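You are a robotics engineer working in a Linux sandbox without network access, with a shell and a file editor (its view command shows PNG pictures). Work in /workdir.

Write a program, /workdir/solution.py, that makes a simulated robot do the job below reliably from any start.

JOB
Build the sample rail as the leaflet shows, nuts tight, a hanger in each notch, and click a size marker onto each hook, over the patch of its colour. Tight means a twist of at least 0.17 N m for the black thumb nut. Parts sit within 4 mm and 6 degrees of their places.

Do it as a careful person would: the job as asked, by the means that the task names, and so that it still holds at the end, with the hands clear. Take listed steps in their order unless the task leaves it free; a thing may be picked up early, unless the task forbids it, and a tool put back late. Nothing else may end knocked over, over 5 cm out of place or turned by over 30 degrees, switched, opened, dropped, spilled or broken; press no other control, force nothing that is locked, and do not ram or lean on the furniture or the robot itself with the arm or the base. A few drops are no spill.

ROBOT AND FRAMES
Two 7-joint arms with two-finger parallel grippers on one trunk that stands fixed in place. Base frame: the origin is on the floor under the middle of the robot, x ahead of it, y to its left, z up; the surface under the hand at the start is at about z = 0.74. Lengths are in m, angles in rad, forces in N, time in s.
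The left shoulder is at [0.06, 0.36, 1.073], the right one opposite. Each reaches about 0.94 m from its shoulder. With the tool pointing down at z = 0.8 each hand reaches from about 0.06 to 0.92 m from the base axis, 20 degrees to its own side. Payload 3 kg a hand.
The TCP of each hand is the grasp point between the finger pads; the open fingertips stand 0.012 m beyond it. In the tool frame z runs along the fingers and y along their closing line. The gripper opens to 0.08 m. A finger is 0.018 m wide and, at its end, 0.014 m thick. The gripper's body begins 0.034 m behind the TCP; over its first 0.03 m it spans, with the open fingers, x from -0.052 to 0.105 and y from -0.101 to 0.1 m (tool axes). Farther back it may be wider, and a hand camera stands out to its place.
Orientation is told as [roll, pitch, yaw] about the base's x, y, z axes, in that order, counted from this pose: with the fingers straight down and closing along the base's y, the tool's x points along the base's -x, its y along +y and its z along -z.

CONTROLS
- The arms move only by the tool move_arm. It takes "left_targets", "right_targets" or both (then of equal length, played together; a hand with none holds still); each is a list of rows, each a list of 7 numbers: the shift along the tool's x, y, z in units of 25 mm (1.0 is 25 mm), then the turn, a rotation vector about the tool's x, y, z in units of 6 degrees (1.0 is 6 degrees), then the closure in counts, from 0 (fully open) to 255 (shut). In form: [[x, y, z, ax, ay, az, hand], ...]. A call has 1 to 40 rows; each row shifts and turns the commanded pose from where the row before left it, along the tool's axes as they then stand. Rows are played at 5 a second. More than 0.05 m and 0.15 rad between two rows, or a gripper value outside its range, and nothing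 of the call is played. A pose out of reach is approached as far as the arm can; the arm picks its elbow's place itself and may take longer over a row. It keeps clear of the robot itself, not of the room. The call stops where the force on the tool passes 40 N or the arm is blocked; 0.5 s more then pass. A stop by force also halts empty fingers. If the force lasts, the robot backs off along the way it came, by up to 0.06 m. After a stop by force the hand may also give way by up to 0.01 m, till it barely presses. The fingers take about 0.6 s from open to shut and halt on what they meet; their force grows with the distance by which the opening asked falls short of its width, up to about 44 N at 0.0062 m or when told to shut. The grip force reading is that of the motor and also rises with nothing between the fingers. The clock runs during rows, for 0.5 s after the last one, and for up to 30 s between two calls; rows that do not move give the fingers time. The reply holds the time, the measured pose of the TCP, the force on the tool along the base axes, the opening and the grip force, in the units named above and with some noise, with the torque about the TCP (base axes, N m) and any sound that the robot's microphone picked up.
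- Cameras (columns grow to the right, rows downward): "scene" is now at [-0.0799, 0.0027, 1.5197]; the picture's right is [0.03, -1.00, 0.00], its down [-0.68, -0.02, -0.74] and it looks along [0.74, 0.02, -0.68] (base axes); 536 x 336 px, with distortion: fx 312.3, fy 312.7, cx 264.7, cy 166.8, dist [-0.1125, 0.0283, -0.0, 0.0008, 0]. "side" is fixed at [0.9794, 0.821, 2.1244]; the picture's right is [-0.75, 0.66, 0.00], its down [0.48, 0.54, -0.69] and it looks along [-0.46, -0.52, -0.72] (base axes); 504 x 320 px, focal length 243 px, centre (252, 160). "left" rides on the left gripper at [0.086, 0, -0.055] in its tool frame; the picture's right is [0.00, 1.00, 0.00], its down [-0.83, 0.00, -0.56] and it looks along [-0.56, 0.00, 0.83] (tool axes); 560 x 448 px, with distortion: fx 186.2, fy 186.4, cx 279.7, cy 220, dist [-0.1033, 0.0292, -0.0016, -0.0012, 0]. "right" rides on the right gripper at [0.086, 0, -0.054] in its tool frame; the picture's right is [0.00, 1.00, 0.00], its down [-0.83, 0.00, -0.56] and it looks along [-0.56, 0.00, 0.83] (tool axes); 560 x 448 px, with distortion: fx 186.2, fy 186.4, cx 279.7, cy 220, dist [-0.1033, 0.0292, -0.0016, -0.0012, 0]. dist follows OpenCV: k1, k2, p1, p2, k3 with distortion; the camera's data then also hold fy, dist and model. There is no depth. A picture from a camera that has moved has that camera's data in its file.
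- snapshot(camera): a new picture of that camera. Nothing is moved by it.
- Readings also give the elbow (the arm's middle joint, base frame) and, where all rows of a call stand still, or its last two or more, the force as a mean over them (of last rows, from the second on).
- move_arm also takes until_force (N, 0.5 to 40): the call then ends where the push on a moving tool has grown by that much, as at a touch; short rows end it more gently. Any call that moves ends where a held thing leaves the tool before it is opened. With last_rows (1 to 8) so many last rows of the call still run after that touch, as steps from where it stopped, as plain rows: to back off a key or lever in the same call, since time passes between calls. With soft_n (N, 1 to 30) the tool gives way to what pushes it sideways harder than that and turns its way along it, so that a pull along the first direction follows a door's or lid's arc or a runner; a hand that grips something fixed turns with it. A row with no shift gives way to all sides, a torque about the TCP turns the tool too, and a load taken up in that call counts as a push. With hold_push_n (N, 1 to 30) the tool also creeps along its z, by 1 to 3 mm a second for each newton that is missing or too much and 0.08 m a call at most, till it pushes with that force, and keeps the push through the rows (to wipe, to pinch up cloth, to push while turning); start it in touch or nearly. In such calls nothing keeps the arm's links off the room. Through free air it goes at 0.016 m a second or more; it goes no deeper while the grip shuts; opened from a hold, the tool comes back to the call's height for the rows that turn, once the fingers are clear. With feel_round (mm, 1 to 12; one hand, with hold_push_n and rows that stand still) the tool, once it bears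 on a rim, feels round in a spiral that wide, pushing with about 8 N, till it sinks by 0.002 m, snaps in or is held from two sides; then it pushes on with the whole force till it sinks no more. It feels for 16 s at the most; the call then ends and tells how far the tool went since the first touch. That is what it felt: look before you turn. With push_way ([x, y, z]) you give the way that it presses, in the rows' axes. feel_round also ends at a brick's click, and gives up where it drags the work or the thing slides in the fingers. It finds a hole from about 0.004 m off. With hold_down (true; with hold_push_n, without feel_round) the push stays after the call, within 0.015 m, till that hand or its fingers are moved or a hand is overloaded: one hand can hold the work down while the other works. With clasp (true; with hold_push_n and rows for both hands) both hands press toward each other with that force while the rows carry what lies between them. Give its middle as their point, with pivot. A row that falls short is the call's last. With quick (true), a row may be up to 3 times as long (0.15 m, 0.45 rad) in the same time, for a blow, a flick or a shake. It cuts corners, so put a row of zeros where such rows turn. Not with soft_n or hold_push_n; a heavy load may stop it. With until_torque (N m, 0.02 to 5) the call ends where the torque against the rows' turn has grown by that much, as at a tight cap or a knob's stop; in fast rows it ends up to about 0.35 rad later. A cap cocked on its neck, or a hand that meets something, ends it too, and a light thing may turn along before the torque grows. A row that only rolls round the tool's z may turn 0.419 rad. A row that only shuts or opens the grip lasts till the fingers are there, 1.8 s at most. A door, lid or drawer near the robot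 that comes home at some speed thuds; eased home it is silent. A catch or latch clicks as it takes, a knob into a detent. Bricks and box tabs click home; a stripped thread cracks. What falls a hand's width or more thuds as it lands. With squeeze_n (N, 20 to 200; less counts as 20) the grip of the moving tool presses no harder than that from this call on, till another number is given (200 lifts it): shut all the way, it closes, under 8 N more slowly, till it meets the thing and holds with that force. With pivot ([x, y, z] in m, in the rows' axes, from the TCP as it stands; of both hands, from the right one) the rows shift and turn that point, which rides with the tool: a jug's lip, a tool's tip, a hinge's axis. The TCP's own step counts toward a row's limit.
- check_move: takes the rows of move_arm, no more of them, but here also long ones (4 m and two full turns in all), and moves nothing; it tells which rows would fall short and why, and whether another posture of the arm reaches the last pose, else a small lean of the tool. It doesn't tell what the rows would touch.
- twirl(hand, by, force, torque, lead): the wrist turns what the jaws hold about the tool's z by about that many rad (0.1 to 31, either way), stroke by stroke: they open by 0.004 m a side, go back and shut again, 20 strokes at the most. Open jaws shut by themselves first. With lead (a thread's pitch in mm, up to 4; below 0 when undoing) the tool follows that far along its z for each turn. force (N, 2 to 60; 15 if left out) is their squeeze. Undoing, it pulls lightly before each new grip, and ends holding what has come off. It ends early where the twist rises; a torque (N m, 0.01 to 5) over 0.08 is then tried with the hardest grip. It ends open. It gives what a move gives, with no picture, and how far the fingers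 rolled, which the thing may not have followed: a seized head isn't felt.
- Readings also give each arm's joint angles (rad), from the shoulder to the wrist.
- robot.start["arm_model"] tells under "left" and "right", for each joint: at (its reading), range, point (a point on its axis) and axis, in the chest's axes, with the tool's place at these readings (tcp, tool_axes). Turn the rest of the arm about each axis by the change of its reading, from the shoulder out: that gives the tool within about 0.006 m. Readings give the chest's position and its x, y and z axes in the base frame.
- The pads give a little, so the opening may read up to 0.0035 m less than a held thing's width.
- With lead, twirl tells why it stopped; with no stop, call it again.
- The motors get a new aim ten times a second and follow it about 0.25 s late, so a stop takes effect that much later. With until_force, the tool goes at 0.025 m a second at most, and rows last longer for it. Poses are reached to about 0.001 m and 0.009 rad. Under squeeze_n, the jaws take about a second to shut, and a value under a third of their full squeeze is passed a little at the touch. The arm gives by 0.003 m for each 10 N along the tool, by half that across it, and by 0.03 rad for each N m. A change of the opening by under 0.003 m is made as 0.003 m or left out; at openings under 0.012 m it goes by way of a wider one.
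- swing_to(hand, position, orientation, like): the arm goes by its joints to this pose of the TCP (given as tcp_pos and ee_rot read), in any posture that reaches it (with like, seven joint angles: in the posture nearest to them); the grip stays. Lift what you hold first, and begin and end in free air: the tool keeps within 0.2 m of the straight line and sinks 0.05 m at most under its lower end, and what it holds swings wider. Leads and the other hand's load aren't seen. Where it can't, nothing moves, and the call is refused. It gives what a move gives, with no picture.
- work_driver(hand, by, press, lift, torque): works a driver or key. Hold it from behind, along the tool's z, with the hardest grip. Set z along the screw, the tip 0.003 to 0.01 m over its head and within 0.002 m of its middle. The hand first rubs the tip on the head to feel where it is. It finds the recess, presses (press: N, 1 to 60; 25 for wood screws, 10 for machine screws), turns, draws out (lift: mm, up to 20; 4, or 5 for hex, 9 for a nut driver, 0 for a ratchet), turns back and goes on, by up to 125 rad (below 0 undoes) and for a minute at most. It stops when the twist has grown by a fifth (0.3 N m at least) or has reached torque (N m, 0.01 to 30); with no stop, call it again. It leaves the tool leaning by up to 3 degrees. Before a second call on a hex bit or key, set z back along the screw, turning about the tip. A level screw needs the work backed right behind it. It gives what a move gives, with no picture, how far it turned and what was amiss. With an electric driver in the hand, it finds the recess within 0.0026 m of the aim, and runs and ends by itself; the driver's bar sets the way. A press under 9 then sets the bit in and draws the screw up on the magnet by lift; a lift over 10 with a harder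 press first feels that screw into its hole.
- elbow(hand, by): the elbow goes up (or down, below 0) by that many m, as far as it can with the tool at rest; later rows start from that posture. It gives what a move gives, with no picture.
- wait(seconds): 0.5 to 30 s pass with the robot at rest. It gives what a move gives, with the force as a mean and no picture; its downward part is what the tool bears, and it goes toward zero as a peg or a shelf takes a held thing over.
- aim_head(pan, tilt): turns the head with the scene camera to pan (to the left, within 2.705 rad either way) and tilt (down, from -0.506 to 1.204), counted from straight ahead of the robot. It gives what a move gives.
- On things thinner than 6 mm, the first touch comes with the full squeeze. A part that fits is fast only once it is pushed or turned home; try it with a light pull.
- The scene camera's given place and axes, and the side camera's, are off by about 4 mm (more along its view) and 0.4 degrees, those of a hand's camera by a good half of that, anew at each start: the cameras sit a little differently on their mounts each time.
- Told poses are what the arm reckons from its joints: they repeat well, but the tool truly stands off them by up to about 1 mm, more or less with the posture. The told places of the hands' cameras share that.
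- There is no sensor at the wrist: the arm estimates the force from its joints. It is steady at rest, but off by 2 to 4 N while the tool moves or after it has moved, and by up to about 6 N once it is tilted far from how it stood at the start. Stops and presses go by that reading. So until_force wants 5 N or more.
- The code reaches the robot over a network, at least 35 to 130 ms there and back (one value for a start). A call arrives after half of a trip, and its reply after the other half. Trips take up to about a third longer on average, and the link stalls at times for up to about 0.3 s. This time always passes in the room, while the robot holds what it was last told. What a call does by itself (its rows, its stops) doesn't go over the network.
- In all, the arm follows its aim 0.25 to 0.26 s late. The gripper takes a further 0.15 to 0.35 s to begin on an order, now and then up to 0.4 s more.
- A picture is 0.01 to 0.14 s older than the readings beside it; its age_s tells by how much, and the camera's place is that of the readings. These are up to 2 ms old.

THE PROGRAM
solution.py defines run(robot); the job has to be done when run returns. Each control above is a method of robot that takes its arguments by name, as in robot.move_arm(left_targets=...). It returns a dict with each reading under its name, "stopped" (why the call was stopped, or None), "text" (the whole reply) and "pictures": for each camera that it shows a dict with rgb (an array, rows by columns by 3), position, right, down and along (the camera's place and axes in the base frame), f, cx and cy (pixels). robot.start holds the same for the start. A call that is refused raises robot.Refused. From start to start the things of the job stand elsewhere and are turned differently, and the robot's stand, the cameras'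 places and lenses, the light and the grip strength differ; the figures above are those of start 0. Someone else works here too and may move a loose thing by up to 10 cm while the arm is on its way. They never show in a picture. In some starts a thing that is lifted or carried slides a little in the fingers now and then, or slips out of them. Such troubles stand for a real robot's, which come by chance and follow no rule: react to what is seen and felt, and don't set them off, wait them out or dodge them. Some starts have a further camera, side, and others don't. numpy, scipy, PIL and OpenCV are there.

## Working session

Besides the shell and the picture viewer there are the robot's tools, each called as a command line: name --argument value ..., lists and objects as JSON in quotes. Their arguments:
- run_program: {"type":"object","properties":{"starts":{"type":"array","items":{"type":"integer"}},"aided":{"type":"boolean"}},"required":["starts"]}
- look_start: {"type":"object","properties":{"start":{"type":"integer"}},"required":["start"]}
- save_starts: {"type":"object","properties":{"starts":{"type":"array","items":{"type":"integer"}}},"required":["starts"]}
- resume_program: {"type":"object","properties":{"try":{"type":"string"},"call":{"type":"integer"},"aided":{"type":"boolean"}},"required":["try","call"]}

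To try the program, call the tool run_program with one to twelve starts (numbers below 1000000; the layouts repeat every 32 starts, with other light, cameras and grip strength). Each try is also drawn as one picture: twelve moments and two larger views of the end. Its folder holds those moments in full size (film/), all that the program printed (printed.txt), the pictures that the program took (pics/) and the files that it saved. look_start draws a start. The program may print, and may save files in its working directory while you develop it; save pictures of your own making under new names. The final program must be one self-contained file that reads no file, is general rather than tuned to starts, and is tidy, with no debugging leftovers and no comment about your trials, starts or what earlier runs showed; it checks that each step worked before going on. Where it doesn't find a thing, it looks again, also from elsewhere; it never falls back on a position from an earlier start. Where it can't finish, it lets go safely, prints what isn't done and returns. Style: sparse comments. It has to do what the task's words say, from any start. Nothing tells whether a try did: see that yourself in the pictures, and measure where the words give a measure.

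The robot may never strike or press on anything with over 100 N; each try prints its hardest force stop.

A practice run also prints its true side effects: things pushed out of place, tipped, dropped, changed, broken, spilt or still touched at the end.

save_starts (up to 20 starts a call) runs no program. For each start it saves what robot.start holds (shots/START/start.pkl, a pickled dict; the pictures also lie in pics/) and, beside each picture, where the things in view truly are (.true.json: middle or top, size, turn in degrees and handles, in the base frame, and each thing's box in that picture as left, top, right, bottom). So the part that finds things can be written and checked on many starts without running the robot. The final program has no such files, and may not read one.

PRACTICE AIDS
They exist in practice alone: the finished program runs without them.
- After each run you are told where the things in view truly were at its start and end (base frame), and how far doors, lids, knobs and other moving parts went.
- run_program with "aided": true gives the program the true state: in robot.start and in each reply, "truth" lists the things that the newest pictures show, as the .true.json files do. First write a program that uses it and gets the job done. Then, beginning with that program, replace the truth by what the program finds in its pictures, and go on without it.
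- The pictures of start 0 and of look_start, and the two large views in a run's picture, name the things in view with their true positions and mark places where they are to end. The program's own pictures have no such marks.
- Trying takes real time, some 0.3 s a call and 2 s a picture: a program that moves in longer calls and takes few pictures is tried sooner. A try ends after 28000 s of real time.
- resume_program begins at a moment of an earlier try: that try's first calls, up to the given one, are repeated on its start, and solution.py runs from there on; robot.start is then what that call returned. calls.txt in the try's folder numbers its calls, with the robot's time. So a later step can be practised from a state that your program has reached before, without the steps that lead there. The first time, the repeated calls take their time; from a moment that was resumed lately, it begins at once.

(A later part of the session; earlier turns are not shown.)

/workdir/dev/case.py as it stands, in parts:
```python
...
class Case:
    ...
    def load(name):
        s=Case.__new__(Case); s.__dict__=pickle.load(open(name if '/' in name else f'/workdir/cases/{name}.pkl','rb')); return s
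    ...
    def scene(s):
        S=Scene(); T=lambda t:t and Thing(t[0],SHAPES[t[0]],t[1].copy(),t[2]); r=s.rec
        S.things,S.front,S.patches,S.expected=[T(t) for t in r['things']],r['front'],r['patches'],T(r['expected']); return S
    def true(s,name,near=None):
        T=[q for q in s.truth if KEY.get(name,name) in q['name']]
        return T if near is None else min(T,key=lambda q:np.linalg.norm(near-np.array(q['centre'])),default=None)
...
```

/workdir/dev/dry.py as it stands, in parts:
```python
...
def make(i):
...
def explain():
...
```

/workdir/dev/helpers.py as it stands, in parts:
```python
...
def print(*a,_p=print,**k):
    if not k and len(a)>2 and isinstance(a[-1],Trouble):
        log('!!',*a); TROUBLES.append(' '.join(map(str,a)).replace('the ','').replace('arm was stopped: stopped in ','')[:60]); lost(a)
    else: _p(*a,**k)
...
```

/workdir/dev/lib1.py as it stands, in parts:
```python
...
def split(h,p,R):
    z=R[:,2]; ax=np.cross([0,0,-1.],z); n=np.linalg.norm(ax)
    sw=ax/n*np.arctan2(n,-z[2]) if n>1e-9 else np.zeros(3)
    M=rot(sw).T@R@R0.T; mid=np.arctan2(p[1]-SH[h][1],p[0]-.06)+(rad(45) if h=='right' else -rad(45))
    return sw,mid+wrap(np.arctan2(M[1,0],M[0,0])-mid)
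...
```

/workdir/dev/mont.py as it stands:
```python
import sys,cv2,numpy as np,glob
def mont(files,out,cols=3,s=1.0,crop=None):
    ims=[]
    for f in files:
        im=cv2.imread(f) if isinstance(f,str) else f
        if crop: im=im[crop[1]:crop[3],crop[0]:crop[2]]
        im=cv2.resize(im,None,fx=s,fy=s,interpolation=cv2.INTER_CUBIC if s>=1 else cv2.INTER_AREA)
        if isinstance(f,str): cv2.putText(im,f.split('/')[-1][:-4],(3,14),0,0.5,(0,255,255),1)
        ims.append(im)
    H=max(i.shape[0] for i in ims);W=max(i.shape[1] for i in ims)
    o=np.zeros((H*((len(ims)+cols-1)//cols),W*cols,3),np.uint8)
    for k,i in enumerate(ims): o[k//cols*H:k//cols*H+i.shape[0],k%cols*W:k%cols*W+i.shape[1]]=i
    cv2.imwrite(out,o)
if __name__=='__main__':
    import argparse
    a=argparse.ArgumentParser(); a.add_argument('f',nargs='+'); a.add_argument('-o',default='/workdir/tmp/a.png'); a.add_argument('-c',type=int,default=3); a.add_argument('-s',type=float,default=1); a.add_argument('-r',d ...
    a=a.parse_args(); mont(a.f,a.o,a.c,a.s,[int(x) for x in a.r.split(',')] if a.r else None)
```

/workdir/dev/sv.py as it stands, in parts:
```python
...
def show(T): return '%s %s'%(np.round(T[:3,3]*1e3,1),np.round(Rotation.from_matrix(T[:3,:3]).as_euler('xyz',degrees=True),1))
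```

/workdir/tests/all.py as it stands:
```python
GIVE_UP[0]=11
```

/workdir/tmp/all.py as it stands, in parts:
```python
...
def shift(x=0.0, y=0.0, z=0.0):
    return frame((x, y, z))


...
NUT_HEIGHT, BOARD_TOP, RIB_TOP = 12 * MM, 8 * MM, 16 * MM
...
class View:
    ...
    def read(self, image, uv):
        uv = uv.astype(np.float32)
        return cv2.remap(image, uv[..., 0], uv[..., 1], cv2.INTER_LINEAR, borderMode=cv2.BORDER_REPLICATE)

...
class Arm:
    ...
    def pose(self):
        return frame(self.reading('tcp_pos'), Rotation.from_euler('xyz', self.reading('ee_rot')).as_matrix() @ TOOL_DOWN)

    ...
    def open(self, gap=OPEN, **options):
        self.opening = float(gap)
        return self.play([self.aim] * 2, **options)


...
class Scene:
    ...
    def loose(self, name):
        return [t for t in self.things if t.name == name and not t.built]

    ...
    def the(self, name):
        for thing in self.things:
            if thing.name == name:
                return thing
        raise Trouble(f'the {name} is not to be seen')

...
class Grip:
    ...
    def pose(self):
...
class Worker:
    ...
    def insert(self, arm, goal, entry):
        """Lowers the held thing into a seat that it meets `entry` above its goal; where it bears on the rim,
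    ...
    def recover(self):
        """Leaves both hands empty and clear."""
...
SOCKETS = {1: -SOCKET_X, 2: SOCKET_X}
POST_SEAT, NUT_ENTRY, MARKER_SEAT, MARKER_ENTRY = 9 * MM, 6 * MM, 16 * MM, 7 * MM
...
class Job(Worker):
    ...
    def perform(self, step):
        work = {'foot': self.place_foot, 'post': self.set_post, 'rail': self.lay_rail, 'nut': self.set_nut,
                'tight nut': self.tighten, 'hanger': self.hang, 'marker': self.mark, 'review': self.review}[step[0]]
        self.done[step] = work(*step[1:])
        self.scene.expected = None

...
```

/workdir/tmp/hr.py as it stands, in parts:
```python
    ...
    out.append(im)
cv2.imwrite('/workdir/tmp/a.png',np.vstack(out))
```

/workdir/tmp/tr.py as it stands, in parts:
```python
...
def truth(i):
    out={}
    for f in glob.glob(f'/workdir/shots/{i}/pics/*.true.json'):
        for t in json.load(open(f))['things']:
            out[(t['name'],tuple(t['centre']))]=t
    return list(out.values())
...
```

```bash
cd /workdir; md5sum solution.py; sed -n 1,100p dev/dry.py | cut -c1-260; sed -n '30,75p' src/70_job.py
```

```text
b2ce3509dd45142ad57f7a0ecb48d984  solution.py
"""dry.py START...: the whole job with perfect vision and plain kinematics"""
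import sys,types,copy,warnings; warnings.simplefilter("ignore"); sys.path.insert(0,'/workdir/dev')
from sv import *
from tr import truth
import sv
def named(T,n): return [t for t in T if n in t['name']]
class Robot:
    class Refused(Exception): pass
    def __init__(s,i):
        s.start=pickle.load(open(f'/workdir/shots/{i}/start.pkl','rb')); s.r={k:v for k,v in s.start.items() if k!='pictures'}; s.r.update(text='heard: snap',stopped=None); s.block={}; s.chain={}
    def put(s,h,p,M):
        s.r[h+'_tcp_pos']=list(p); s.r[h+'_ee_rot']=Rotation.from_matrix(M@TOOL_DOWN).as_euler('xyz').tolist()
        c=s.chain[h]; room,q,_=c.solve([frame(p,M)]); s.r[h+'_joint angles']=q[0]; s.r[h+'_elbow']=c.forward(q)[1][0,3]
        if room[0]<-0.1: LOG.append(f'unreach {h} {np.round(p,3)} {room[0]:.2f}')
    def move_arm(s,**k):
        for h in('left','right'):
            if h+'_targets' not in k: continue
            p=np.array(s.r[h+'_tcp_pos']); M=Rotation.from_euler('xyz',s.r[h+'_ee_rot']).as_matrix()@TOOL_DOWN
            for row in k[h+'_targets']:
                assert np.linalg.norm(row[:3])<=2.0 and np.linalg.norm(row[3:6])*6*DEG<=0.15,row
                p=p+M@np.array(row[:3])*.025; M=M@rot(np.radians(row[3:6])*6); s.r['time']+=.2
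                s.r[h+'_finger_gap']=max(.08*(1-row[6]/255),s.block.get(h,0))
            s.put(h,p,M)
        s.r['time']+=.6; return dict(s.r)
    def swing_to(s,hand,position,orientation,like): s.put(hand,position,TOOL_DOWN); return dict(s.r)
    def elbow(s,**k): return dict(s.r)
    def twirl(s,**k): return dict(s.r,stopped='rose to the torque')
    def snapshot(s,camera): return dict(s.r,pictures={camera:s.start['pictures'][camera]})
LOG=[]; G=sv.__dict__; REALFIT=fit
G['fit']=lambda shape,start,*a,**k:(start,0.8)
G['camera_mount']=lambda *a:np.eye(4)
Arm.look=lambda s:types.SimpleNamespace(tool=s.pose,blocks=[],shows=lambda *a:1)
def settle(S,t):
    axes=np.r_[t.pose[:3,:3].T,-t.pose[:3,:3].T]; up=axes[axes[:,2].argmax()]; p=turned_about(t.centre,aligning(up,Z),t.pose)
    t.pose=shift(z=TABLE+S.support(t.centre)-bounds([(t.shape,p)])[0,0,2])@p
def refit(S,t,v,*a):
    return 0.8
Scene.refit=Scene.refine=refit; Scene.update=lambda *a:None
def wrapm(cls,name):
    def deco(f):
        old=getattr(cls,name); setattr(cls,name,lambda self,*a,**k:f(old,self,*a,**k))
    return deco
@wrapm(Worker,'grasp')
def _(old,s,arm,g,*a):
    s.body.robot.block[arm.side]=g.width; old(s,arm,g,*a); N[g.thing.name if g.thing.shape is not MARKER else 'marker']+=1
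@wrapm(Worker,'release')
def _(old,s,arm,*a):
    s.body.robot.block[arm.side]=0; t=arm.held; old(s,arm,*a)
    if t.shape is NUT and abs(t.pose[2,2])<.7: t.pose=t.pose@turn(Z,np.arctan2(t.pose[2,1],t.pose[2,0]))
    if t.shape is HANGER and t.centre[2]<.78: t.pose=shift(z=-.003)@t.pose
    if t.shape in(MARKER,NUT) and t.centre[2]<.78: settle(s.scene,t)
def ftool(a,T):
    l,s=a.lean_and_spin(T); return f'{a.side[0]}{np.round(T[:3,3]*1e3).astype(int).tolist()} lean{np.round(l[:2]/DEG).astype(int).tolist()} spin{s/DEG:.0f}'
@wrapm(Worker,'pick')
def _(old,s,t,*a,**k):
    t0=time.process_time(); arm,goal=old(s,t,*a,**k); g=arm.grip
    if V[0]: print('  picked',t.name,g.axis.round(1),f'tilt{g.tilt/DEG:.0f}',ftool(arm,arm.pose),'->',ftool(arm,goal@inv(arm.hold)),f'cpu{time.process_time()-t0:.1f}')
    return arm,goal
@wrapm(Worker,'hold_out')
def _(old,s,t,*a):
    h=old(s,t,*a); N['handover']+=1
    if V[0]: print('  held out',ftool(h,h.pose),show(t.pose))
    return h
@wrapm(Worker,'travel')
def _(old,s,arm,goal,*a):
    w=arm.held and s.route(arm,goal)
    if w:
        TOP.append((arm.held.shape is MARKER and goal[2,3]<.85,max(p[2,3] for p in w)))
        if V[0]: print(f'  carry top{TOP[-1][1]*1e3:.0f}')
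    old(s,arm,goal,*a)
@wrapm(Arm,'move')
def _(old,s,*g,**k):
    if k.get('until_force')==6: old(s,shift(z=-.01)@s.aim); return 'touch'
    if k.get('hold_push_n'): DRAGGED[0].pose=frame((g[-1]-s.aim)[:3,3])@DRAGGED[0].pose; N['drag']+=1; V[0] and print('  drag',ftool(s,s.aim),np.round((g[-1]-s.aim)[:2,3]*1e3))
    return old(s,*g,**k)
DRAGGED=[0]
@wrapm(Worker,'drag')
def _(old,s,t): DRAGGED[0]=t; return old(s,t)
N=collections.Counter(); V=[0]; TOP=[]
FRONT={}
def make(i):
    T=truth(i); rb=Robot(i); job=Job(rb); rb.chain={a.side:a.chain for a in job.body.arms}; S=job.scene; A=lambda n,sh,p:S.things.append(Thing(n,sh,p)); rng=np.random.default_rng(i)
    t=named(T,'foot')[0]; A('foot',FOOT,flat(*t['centre'][:2],TABLE,t['yaw']*DEG))
    t=max(named(T,'post'),key=lambda t:t['centre'][1]); B=flat(*t['centre'][:2],TABLE,wrap(t['yaw']+90,180)*DEG)@shift(.041,-.030); A('board',BOARD,B)
    for k in(0,1): A('post',POST,B@shift(-.041,.030-.0475*k,-TABLE)@resting(POST,LYING[POST][0],RIB_TOP))
    H=named(T,'small'); y=np.median([h['yaw'] for h in H])*DEG; c=min(H,key=lambda h:h['centre'][1])['centre']; A('rack',RACK,flat(*c[:2],TABLE,y)@shift(0,2.5*HANGER_PITCH))
    A('pegs',PEGS,S.the('rack').pose)
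    for p in S.slots: A('hanger',HANGER,p)
    t=named(T,'notched')[0]; A('rail',RAIL,flat(*t['centre'][:2],0,t['yaw']*DEG)@resting(RAIL,turn(X,t['tilt']*DEG),RIB_TOP if t['centre'][2]>.76 else BOARD_TOP))
    def lean(t,sh,p):
        c=[turned_about(p[:3,3],rot(a*(t['tilt']%90 if t['tilt']%90<45 else 90-t['tilt']%90)*DEG),p) for a in (B[:3,:3]@rot(Z*k*np.pi/4)@X for k in range(8))]
        return max(c,key=lambda q:clearance([(sh,shift(z=.03)@q)],[(BOARD,shift(z=.03)@B)]))
    for t in named(T,'nut'): A('nut',NUT,lean(t,NUT,flat(*t['centre'],0)))
    for c in COLOURS:
        for t in named(T,c)[:1]: A(c,MARKER,lean(t,MARKER,flat(*t['centre'],t['yaw']*DEG)@turn(X,np.round(t['tilt']/90)*np.pi/2)))
    G['fit']=REALFIT; S.find_front([View(rb.start['pictures'][k]) for k in('left','right','scene')]); G['fit']=lambda shape,start,*a,**k:(start,0.8)
    A('leaflet',LEAFLET,shift(S.front+.403,.03,TABLE)@turn(Y,29*DEG)); A('clutter',CLUTTER,shift(S.front+.403,.03,TABLE)); S.patches=list(COLOURS)
    for n in PARTS:
        while S.lacks(n):
            p=B@flat(rng.uniform(-.15,.15),rng.uniform(-.09,-.03),0,rng.uniform(0,7))@shift(z=-TABLE)@resting(*((NUT,np.eye(4)) if n=='nut' else (MARKER,LYING[RAIL][1])),BOARD_TOP)
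            for axis, width in faces if up is not None or abs(thing.pose[2, :3] @ axis) < 0.6
            for sign in (-1, 1) for point, cost in points for tilt, extra in leans for skew in skews]


def wide_grips(part, depths=(6.5, 2.5), ease=45, skews=(0,)):
    """Grips on a marker or a nut with any lean that the table allows."""
    faces = MARKER_FACES if part.shape is MARKER else [face for face in NUT_FACES if abs(part.pose[2, :3] @ face[0]) < 0.25]
    leans = [(tilt, (tilt / ease) ** 2) for tilt in (-35, *range(-30, 51, 10))]
    return [grip for depth in depths for grip in bar_grips(part, [((0, 0, 2), 3 - depth / 2.2)], faces, depth, leans, skews=skews)]


def marker_grips(marker):
    """Grips that leave a marker's slot free and can press it home."""
    grips = bar_grips(marker, [((0, 0, 0), 0)], MARKER_FACES[:2], 6.5, tilts(-40, 40, 20))
    return [grip for grip in grips if grip.hold(grip.pose)[2, 2] < -np.cos(22 * DEG)]


def hook_grips(hanger):
    return (bar_grips(hanger, [((0, 0, 0), 0)], [(Y, 7)], 2, tilts(-20, 20, 15), Z)
            + bar_grips(hanger, [((0, 0, -2), 3)], [(X, 28)], 8, tilts(-60, 60, 25), Z))


def frame_grips(hanger, scene):
    """Grips on the bar, the shoulders and the neck of a fallen hanger, as deep as what lies under it allows."""
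    def depth(point):
        place = apply(hanger.pose, np.multiply(point, MM))
        return np.clip((place[2] - TABLE - scene.support(place + ring(24, 0) * MM).max()) / MM - 3, 2.5, 6)

    members = [([(x, 0, -112.5) for x in (0, -40, 40, -70, 70)], Z, 7), ([(-7.5, 0, -38)], unit((0.93, 0, 0.37)), 10.5),
               *(([(side * 55, 0, -69), (side * 85, 0, -79.5)], unit((side * 0.34, 0, 0.94)), 10) for side in (-1, 1))]
    return [grip for points, across, width in members for point in points
            for grip in bar_grips(hanger, [(point, abs(point[0]) / 100)], [(across, width), (Y, 7)], depth(point),
                                  tilts(-30, 50, 20), skews=(0, -18, 18, -35, 35))]


class Job(Worker):
    """The steps of the leaflet. `done` holds the part of each finished step."""

    def __init__(self, robot):
        super().__init__(robot)
        self.done = {}

    def to_do(self):
        notches = range(6)
        if ('rail',) in self.done:
            notches = sorted(notches, key=lambda k: self.notch(k)[1, 3])
```

```bash
cd /workdir && cat > dev/ends.py <<'E'
"""ends.py RUN: the last hand picture but a few of every try, side by side -> tmp/a.png"""
import sys,glob,cv2,numpy as np
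sys.path.insert(0,'/workdir/dev'); from mont import mont
ims=[]
for d in sorted(glob.glob(f'/workdir/runs/{sys.argv[1]}_start*')):
    fs=sorted(glob.glob(d+'/pics/*_left.png')+glob.glob(d+'/pics/*_right.png'),key=lambda f:int(f.split('/')[-1].split('_')[0]))
    im=cv2.imread(fs[-int(sys.argv[2]) if sys.argv[2:] else -9])[40:330,70:490].copy()
    cv2.putText(im,d[-3:],(3,16),0,0.6,(0,255,255),2); ims.append(im)
mont(ims,'/workdir/tmp/a.png',4)
E
python dev/ends.py 050 10
```

```text
(no output)
```

View /workdir/tmp/a.png

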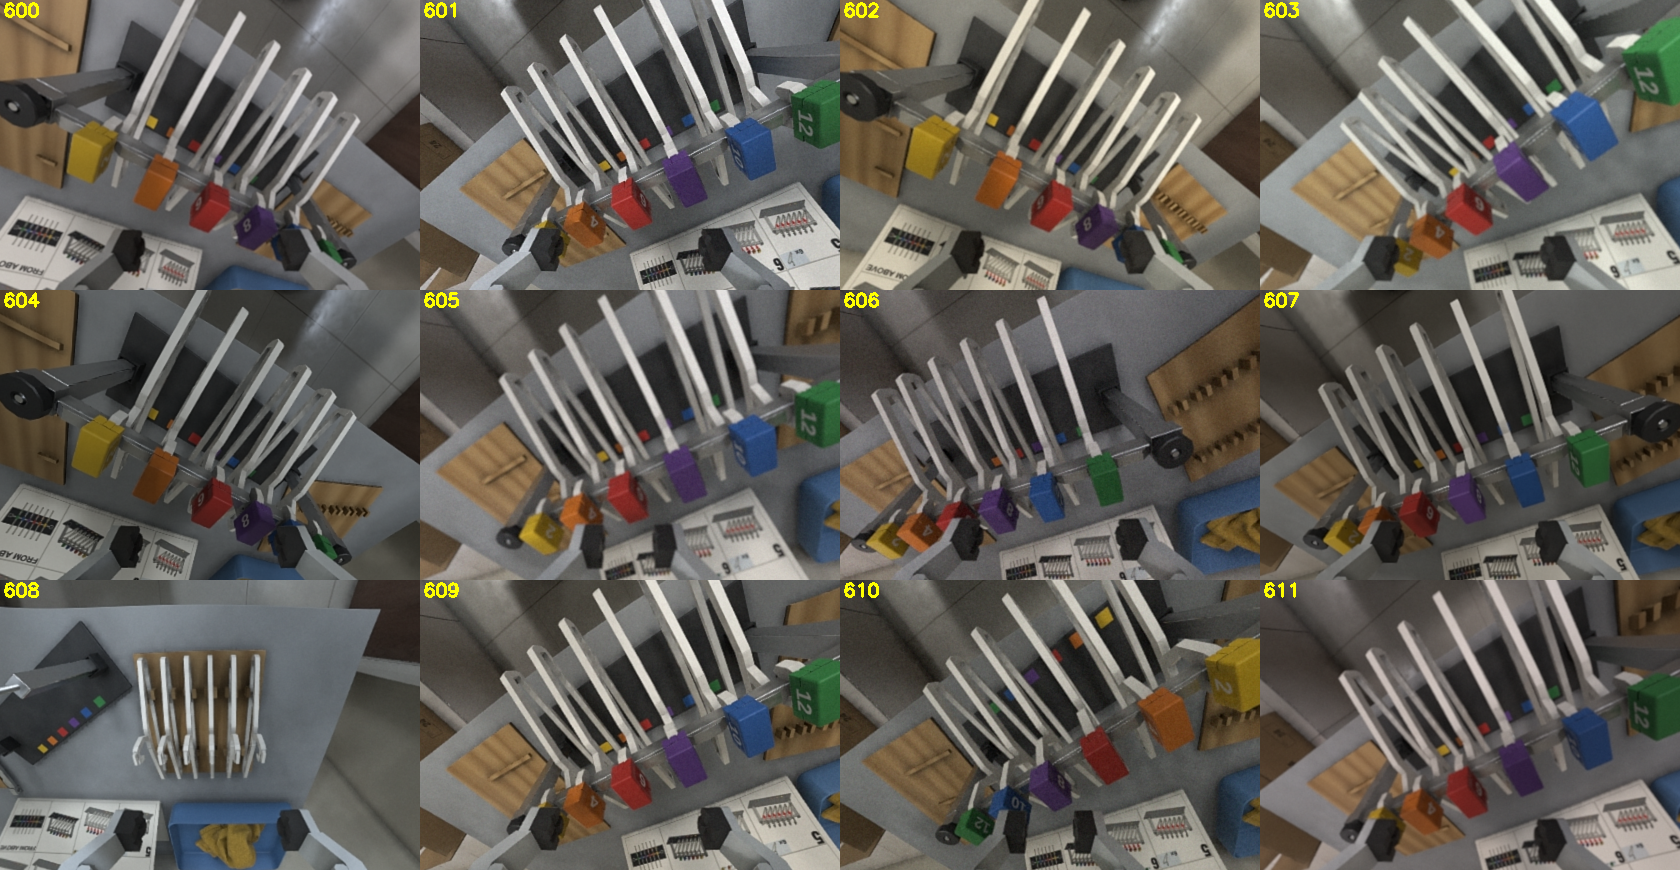

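```bash
cd /workdir; grep -n "until_force" runs/050_start608/calls.txt | cut -c1-200 | tail -8; cat tmp/tr.py | head; python - <<'E'
import json
T=json.load(open('/workdir/shots/0/pics/000_scene.true.json'))['things']
for t in T:
    if 'notched' in t['name']: print(t)
E
head -3 runs/050_start608/calls.txt | cut -c1-300; cat dev/pic.py; cat dev/replay.py | head -30
```

```text
import json,glob,pickle,sys
def truth(i):
    out={}
    for f in glob.glob(f'/workdir/shots/{i}/pics/*.true.json'):
        for t in json.load(open(f))['things']:
            out[(t['name'],tuple(t['centre']))]=t
    return list(out.values())
if __name__=='__main__':
    for i in range(32):
        T=truth(i)
{'name': 'notched rail', 'centre': [0.731, -0.137, 0.749], 'size': [0.318, 0.018, 0.018], 'yaw': -1.0, 'tilt': 90, 'foot_top_z': [0.74, 0.758], 'box': [308, 142, 319, 208]}
1 4.3 s move_arm
2 6.1 s move_arm
3 8.0 s move_arm
"""pic.py START N... [-s scale]: the program's pictures by number"""
import sys; sys.path.insert(0,'/workdir/dev')
import glob; from mont import mont
a=sys.argv[1:]; s=1
if '-s' in a: s=float(a[-1]); a=a[:-2]
fs=[]
for x in a:
    if ':' in x: r,x=x.split(':'); run=sorted(glob.glob(f'/workdir/runs/*_start{r}'))[-1] if 'start' not in r else '/workdir/runs/'+r; P=[None]+sorted((f for f in glob.glob(run+'/pics/*.png') if not f.split('/')[-1].startswith('000')),key=lambda n:int(n.split('/')[-1].split('_')[0]))
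    fs.append(P[int(x)])
mont(fs,'/workdir/tmp/a.png',min(3,len(fs)),s)
"""replay.py RUN TIME [N]: the next N steps of a saved state, with the dry robot"""
from dry import *
class U(pickle.Unpickler):
    def persistent_load(s,k): return None if k=='robot' else G[k]
def revive(run,t):
    f=min(glob.glob(f'/workdir/runs/{run}/state_*.pkl'),key=lambda f:abs(float(f.split('_')[-1][:-4])-t)); old=U(open(f,'rb')).load()[0]
    rb=Robot(0); job=Job(rb); job.scene,job.done,job.failed=old.scene,old.done,old.failed; rb.r.update({k:v for k,v in old.body.readings.items() if k not in('text','stopped')}); job.body.readings.update(rb.r)
    for a,b in zip(job.body.arms,old.body.arms): a.chain,a.aim=b.chain,b.aim
    for t in job.scene.things: t.__dict__={**Thing(t.name,t.shape,t.pose).__dict__,**t.__dict__}
    rb.chain={a.side:a.chain for a in job.body.arms}; return job
if __name__=='__main__':
    V[0]=1; explain(); job=revive(sys.argv[1],float(sys.argv[2]))
    for k in range(int(sys.argv[3]) if sys.argv[3:] else 1):
        try: job.perform(job.to_do()[0])
        except Trouble as e: print('!!',e); break
```

```bash
cd /workdir && sed -n 122,150p dev/dry.py | cut -c1-300; cat dev/sv.py | head -20 | cut -c1-200; cat > dev/rails.py <<'E'
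"""rails.py: the rail step, dry, with the rail lying elsewhere. cached state after the posts"""
from dry import *
def after_posts(i):
    job=make(i); f=f'/workdir/tmp/posts{i}.pkl'; S=job.scene
    if not os.path.exists(f):
        job.perform(('foot',)); pickle.dump(S.the('foot').pose,open(f,'wb'))
    foot=S.the('foot'); foot.pose=pickle.load(open(f,'rb')); job.done['foot',]=foot
    for n,p in zip(SOCKETS,S.loose('post')): p.pose=foot.pose@shift(SOCKETS[n],0,POST_SEAT); p.built=True; job.done['post',n]=p
    job.recover(); return job
def attempt(job,tries=3):
    msgs=[]
    for k in range(tries):
        try: job.perform(('rail',)); return 'ok',msgs
        except Trouble as e:
            msgs.append(str(e)); job.failed.append(job.bound_for); job.recover()
    return 'FAIL',msgs
if __name__=='__main__':
    V[0]=1; explain(); job=after_posts(0); r=job.scene.the('rail'); print(show(r.pose),show(job.scene.the('foot').pose))
    r.pose=shift(.047,-.017)@r.pose
    print(attempt(job,int(sys.argv[1]) if sys.argv[1:] else 1))
E
sed -i 's/^from dry import \*/import os\nfrom dry import */' dev/rails.py; cd dev && time python rails.py 2>&1 | cut -c1-400
```

```text
        if not job.to_do(): pickle.dump({'things':[(t.name,t.pose,t.built) for t in job.scene.things]},open(f'/workdir/tmp/dry{i}.pkl','wb'))
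def why(s,thing,grips,goals,also=()):
    S=s.scene; print(' why',thing.name,show(thing.pose),len(grips)); C=collections.Counter()
    for arm in s.body.arms:
        aw=s.awkwardness(arm,[g.pose for g in grips]) if grips else []
        for g,a in zip(grips,aw):
            if a==np.inf: C[arm.side,'pick reach']+=1; continue
            c=[(clearance(gripper(g.pose,g.opening),[(t.shape,t.pose)]),t.name) for t in S.things if t is not thing]; c=min(c)
            if c[0]<-.0005: C[arm.side,'pick hits','table' if clearance(gripper(g.pose,g.opening),[(NUT,shift(z=3))])<=c[0] else c[1]]+=1; C['best']=max(C.get('best',-99),round(c[0]*1e3,1)); continue
            T=[p@inv(g.hold(g.pose)) for _,p in goals(g)]
            if not T: C[arm.side,'no goals']+=1; continue
            w=s.awkwardness(arm,T)
            C[arm.side,'goal reach' if w.min()==np.inf else 'goal tight' if min(s.tightness([t],g.opening,S.others(thing)) for t,x in zip(T,w) if x<np.inf)==np.inf else 'other']+=1
    print('  ',dict(C))
def explain():
    @wrapm(Worker,'pick')
    def _(old,s,t,grips,goals,views=(),also=(),aids=()):
        try: return old(s,t,grips,goals,views,also,aids)
        except Trouble as e:
            if 'no grip' in str(e): why(s,t,grips,goals,also)
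            raise
    @wrapm(Worker,'travel')
    def _(old,s,arm,goal,*a):
        try: return old(s,arm,goal,*a)
        except Trouble:
            print(' route',arm.held and arm.held.name,ftool(arm,arm.aim),'->',ftool(arm,goal)); O=s.obstacles(arm)
            for h in(0.95,1.04,1.13):
                up,over=s.raised(arm,arm.aim,h),s.raised(arm,goal,h)
                for nm,a,b in(('up',arm.aim,up),('across',up,over),('down',over,goal)):
"""dev helpers on top of the src modules"""
import glob,json,pickle,sys,re,time
sys.path.insert(0,'/workdir/dev'); sys.path.insert(0,'/workdir/tmp')
from mont import mont
exec(compile(''.join(open(f).read() for f in sorted(glob.glob('/workdir/src/*.py'))),'/workdir/tmp/all.py','exec'))
open('/workdir/tmp/all.py','w').write(''.join(open(f).read() for f in sorted(glob.glob('/workdir/src/*.py'))))
np.set_printoptions(precision=4,suppress=True,linewidth=160)
def load(f):
    d=json.load(open(f[:-4]+'.json')); d['rgb']=cv2.imread(f)[:,:,::-1].copy(); return d
def draw(view,items,s=3,pad=25,gain=1.0,others=(),full=False,text=''):
    im=cv2.resize(np.clip(view.rgb[:,:,::-1]*gain,0,255).astype(np.uint8),None,fx=s,fy=s,interpolation=cv2.INTER_CUBIC); U=[]
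    for k,(sh,T) in enumerate(items):
        p,n,w,_,fr=outline(sh,T,view,others); p=p[fr]; uv=(view.pixels(apply(T,p))+0.5)*s-0.5; U.append(uv)
        for q in uv: cv2.circle(im,(int(round(q[0]*4)),int(round(q[1]*4))),3,[(255,0,255),(0,255,0),(255,255,0)][k%3],-1,cv2.LINE_AA,2)
    if not full and sum(map(len,U)):
        U=np.concatenate(U); a=np.maximum(U.min(0)-pad*s,0).astype(int); b=(U.max(0)+pad*s).astype(int); im=im[a[1]:b[1],a[0]:b[0]].copy()
    cv2.putText(im,text,(2,12),0,0.45,(0,255,255),1)
    return im
def fitbox(im,w,h):
    s=min(w/im.shape[1],h/im.shape[0]); return cv2.resize(im,None,fx=s,fy=s,interpolation=cv2.INTER_AREA if s<1 else cv2.INTER_CUBIC)
== foot
[ 731.2 -128.   757. ] [90.  0. -1.] [703.3  63.3 740. ] [  0.    0.  122.5]
== rail
  picked rail [0. 0. 1.] tilt30 r[698, -153, 793] lean[-1, -30] spin179 -> r[737, -10, 918] lean[80, -42] spin-27 cpu1.0
  carry top1063
('ok', [])
real	0m20.008s
user	0m20.151s
sys	0m0.123s
```

```bash
cd /workdir && awk '$2>330 && $2<560' runs/050_start608/calls.txt | awk '{printf "%s:%s:%s ", $1,$2,substr($4,1,4)}'; echo; ls runs/050_start608/pics/*.png | sed 's/.*\///; s/.png//' | sort -n | tr '\n' ' '
```

```text
162:330.6:move 163:330.7:snap 164:333.2:move 165:339.4:move 166:340.9:elbo 167:341.9:move 168:341.9:snap 169:343.1:move 170:345.1:move 171:346.4:move 172:347.8:move 173:353.6:move 174:353.6:snap 175:354.8:move 176:355.6:move 177:356.4:move 178:357.1:move 179:359.7:move 180:361.6:move 181:362.9:move 182:363.0:snap 183:364.5:move 184:370.4:move 185:372.1:swin 186:376.7:move 187:376.8:snap 188:379.9:move 189:380.0:snap 190:381.8:move 191:385.5:move 192:389.9:move 193:390.0:snap 194:393.1:move 195:393.2:snap 196:395.7:move 197:398.1:move 198:398.2:snap 199:399.2:move 200:401.2:move 201:402.6:move 202:403.8:move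 203:411.6:move 204:411.7:snap 205:412.9:move 206:413.6:move 207:414.4:move 208:415.2:move 209:418.1:move 210:419.5:move 211:420.7:move 212:420.8:snap 213:422.4:move 214:427.1:move 215:427.2:snap 216:430.4:move 217:430.6:snap 218:434.9:move 219:437.0:swin 220:440.4:move 221:440.5:snap 222:443.6:move 223:443.8:snap 224:446.4:move 225:451.6:move 226:451.7:snap 227:455.7:move 228:455.8:snap 229:459.2:move 230:465.3:move 231:465.4:snap 232:466.4:move 233:468.5:move 234:469.5:move 235:475.8:move 236:477.5:move 237:479.8:move 238:479.9:snap 239:482.1:move 240:482.2:snap 241:485.7:move 242:488.7:move 243:488.8:snap 244:491.1:move 245:491.2:snap 246:494.0:move 247:494.1:snap 248:528.3:move 249:528.4:snap 250:531.6:move 251:531.7:snap 252:536.0:move 253:539.4:move 254:539.5:snap 255:542.6:move 256:542.7:snap 257:545.5:move 258:547.9:swin 259:553.3:move 260:553.4:snap 261:554.7:swin 
000_left 000_right 000_scene 000_side 008_left 010_left 014_right 017_right 019_scene 023_left 035_left 039_left 050_left 053_left 065_left 071_right 081_right 087_left 097_left 102_right 112_right 117_left 128_left 133_right 143_right 146_right 156_right 161_left 170_left 175_right 185_right 188_right 190_right 193_right 195_right 200_right 207_right 215_right 221_left 223_left 228_right 230_right 233_right 240_right 248_right 251_right 253_right 258_left 260_left 263_right 265_right 269_right 276_left 278_left 282_right 284_right 286_scene 289_right 291_right 294_left 296_left 300_right 304_right 310_left 312_left 316_right 319_right 321_scene 325_right 328_right 331_left 333_left 336_right 338_right 345_left 347_left 350_right 352_right 354_scene 356_right 359_right 362_left 364_left 367_right 369_right 376_left 378_left 381_right 383_right 385_scene 387_right 389_right 393_left 395_left 398_right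 400_right 406_left 408_left 412_right 414_right 416_scene 418_right 420_right 423_left 426_left 429_right 431_right 437_left 439_left 442_right 444_right 446_scene 448_right 450_right 453_left 455_left 459_right 461_right 467_left 469_left 472_right 474_right 476_scene 478_right 480_right 483_left 485_left 490_right 493_right 500_left 502_left 506_right 509_right 511_scene 514_right 517_right 520_left 522_left 525_right 528_right 534_left 536_left 539_right 541_right 543_scene 545_right 547_right 550_left 552_left 555_right 557_right 564_left 566_left 569_right 571_right 573_scene 575_right 577_right 580_left 582_left 585_right 587_right 594_left 596_left 599_right 601_right 603_scene 605_right 607_right 610_left 612_left 615_right 617_right 
```

```bash
cd /workdir && P=runs/050_start608/pics; python dev/mont.py $P/014_right.png $P/263_right.png $P/265_right.png $P/269_right.png $P/282_right.png $P/300_right.png -c 3
```

```text
(no output)
```

View /workdir/tmp/a.png

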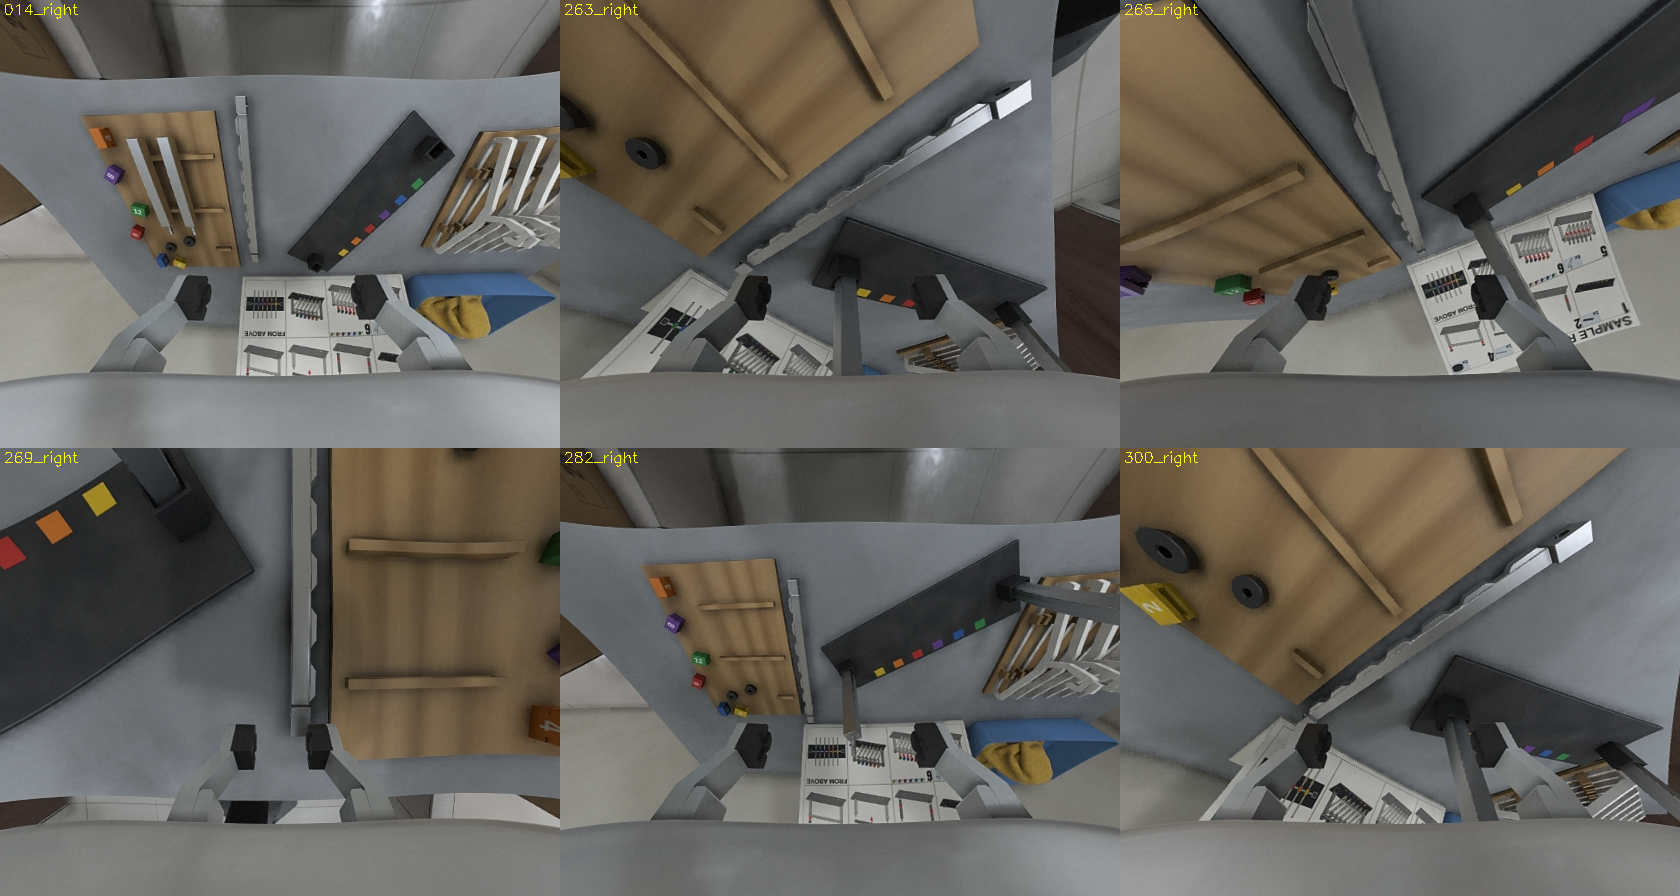

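```bash
cd /workdir && python - <<'E'
s=open('dev/dry.py').read()
s=s.replace("RIB_TOP if t['centre'][2]>.76 else BOARD_TOP))","RIB_TOP if t['centre'][2]>.76 else BOARD_TOP if t['centre'][2]>.753 else 0))")
open('dev/dry.py','w').write(s)
E
python - <<'E'
import sys; sys.path.insert(0,'/workdir/tmp')
from tr import truth
for i in range(32):
    t=[t for t in truth(i) if 'notched' in t['name']][0]; print(i,t['centre'],t['yaw'],t['tilt'],end=' | ')
E
cd dev && python rails.py 2>&1 | cut -c1-400; grep -n "def support" -A14 ../src/40_scene.py;  grep -n "def elbow_room" -A8 ../src/40_scene.py; grep -n "^RAIL\b\|^RAIL =\|^BOARD =\|^POST =\|^LYING" -A3 ../src/*.py | cut -c1-220
```

```text
0 [0.731, -0.137, 0.749] -1.0 90 | 1 [0.751, -0.196, 0.765] 0.0 0 | 2 [0.795, -0.204, 0.765] -2.0 0 | 3 [0.836, -0.199, 0.765] 0.0 0 | 4 [0.736, -0.301, 0.765] 3.0 0 | 5 [0.816, -0.138, 0.765] -9.0 0 | 6 [0.755, -0.202, 0.765] 0.0 0 | 7 [0.755, -0.202, 0.765] 0.0 0 | 8 [0.755, -0.202, 0.765] 0.0 0 | 9 [0.775, -0.2, 0.765] -6.0 0 | 10 [0.755, -0.302, 0.765] 0.0 0 | 11 [0.745, -0.299, 0.765] 0.0 0 | 12 [0.755, -0.152, 0.765] 0.0 0 | 13 [0.757, -0.202, 0.765] 3.0 0 | 14 [0.755, -0.302, 0.765] 0.0 0 | 15 [0.755, -0.152, 0.765] 0.0 0 | 16 [0.776, -0.279, 0.765] -1.0 0 | 17 [0.755, -0.302, 0.765] 0.0 0 | 18 [0.755, -0.202, 0.765] 0.0 0 | 19 [0.762, -0.297, 0.765] -2.0 0 | 20 [0.693, -0.148, 0.765] -171.0 0 | 21 [0.762, -0.202, 0.765] -1.0 0 | 22 [0.747, -0.091, 0.765] 0.0 0 | 23 [0.755, -0.302, 0.765] 0.0 0 | 24 [0.755, -0.252, 0.765] 0.0 0 | 25 [0.755, -0.202, 0.765] 0.0 0 | 26 [0.778, -0.249, 0.765] -3.0 0 | 27 [0.755, -0.202, 0.765] 0.0 0 | 28 [0.755, -0.302, 0.765] 0.0 0 | 29 [0.743, -0.193, 0.765] -1.0 0 | 30 [0.755, -0.202, 0.765] 0.0 0 | 31 [0.755, -0.202, 0.765] 0.0 0 | [ 731.2 -128.   749.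 ] [90.  0. -1.] [703.3  63.3 740. ] [  0.    0.  122.5]
== rail
 why rail [ 778.2 -145.   749. ] [90.  0. -1.] 140
   {('left', 'pick reach'): 132, ('left', 'pick hits', 'board'): 8, 'best': np.float64(-2.5), ('right', 'pick reach'): 87, ('right', 'pick hits', 'table'): 3, ('right', 'pick hits', 'post'): 24, ('right', 'pick hits', 'board'): 26}
('FAIL', ['no grip on the rail will do'])
86:    def support(self, points):
87-        """The height above the table of what lies under each point."""
88-        return np.max([level * (self.the(name).away(points) < 0)
89-                       for name, level in (('board', BOARD_TOP), ('rack', BOARD_TOP), ('foot', PLATE_TOP))], axis=0)
90-
91-    def elbow_room(self, point):
92-        """How far a place lies from everything tall."""
93-        tall = np.concatenate([apply(t.pose, t.shape.points[::9]) for t in self.things])
94-        return np.linalg.norm((tall[tall[:, 2] > TABLE + 0.06] - point)[:, :2], axis=1).min()
95-
96-    def ground(self, point):
97-        return np.r_[point[:2], TABLE + self.support(point)]
98-
99-    def laid(self, shape, pose):
100-        """A level bar's pose once it has come to rest on what lies under it."""
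91:    def elbow_room(self, point):
92-        """How far a place lies from everything tall."""
93-        tall = np.concatenate([apply(t.pose, t.shape.points[::9]) for t in self.things])
94-        return np.linalg.norm((tall[tall[:, 2] > TABLE + 0.06] - point)[:, :2], axis=1).min()
95-
96-    def ground(self, point):
97-        return np.r_[point[:2], TABLE + self.support(point)]
98-
99-    def laid(self, shape, pose):
../src/10_geometry.py:206:POST = Shape([box((-9, 9), (-9, 9), (0, 160)), drum(2.5, 160, 186)])
../src/10_geometry.py:207:RAIL = Shape([box((-137, 137), (-4.2, 4.2), (0, 14))]
../src/10_geometry.py-208-             + [box((x - 11, x + 11), (-9, 9), (0, 14)) for x in (-148, 148)]
../src/10_geometry.py-209-             + [slab([(x - 15, 14), (x + 15, 14), (x + 10, 18), (x - 10, 18)], 8) for x in range(-120, 121, 40)],
../src/10_geometry.py-210-             [ring(4.2, z, x) for x in (-148, 148) for z in (0, 14)])
--
../src/10_geometry.py:226:BOARD = Shape([box((-165, 165), (-105, 105), (0, 8))]
../src/10_geometry.py-227-              + [box((x - 4, x + 4), (y, 95), (8, 16)) for x, y in ((-100, -42), (0, -42), (100, 61))], step=4)
../src/10_geometry.py-228-RACK = Shape([box((-125, 125), (-111, 111), (0, 8))], step=6)
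../src/10_geometry.py-229-PEGS = Shape([box((x - 6, x + 6), (-100, 100), (8, 26)) for x in (-60, 60)], step=6)
--
../src/40_scene.py:5:LYING = {POST: [turn(Y, angle * DEG) for angle in (90, -90)], RAIL: [turn(X, angle * DEG) for angle in (0, 90, 180, 270)]}
../src/40_scene.py-6-FIT_NEEDED = 0.42
../src/40_scene.py-7-PARTS = dict(post=2, rail=1, nut=2, hanger=6, **dict.fromkeys(COLOURS, 1))
../src/40_scene.py-8-
```

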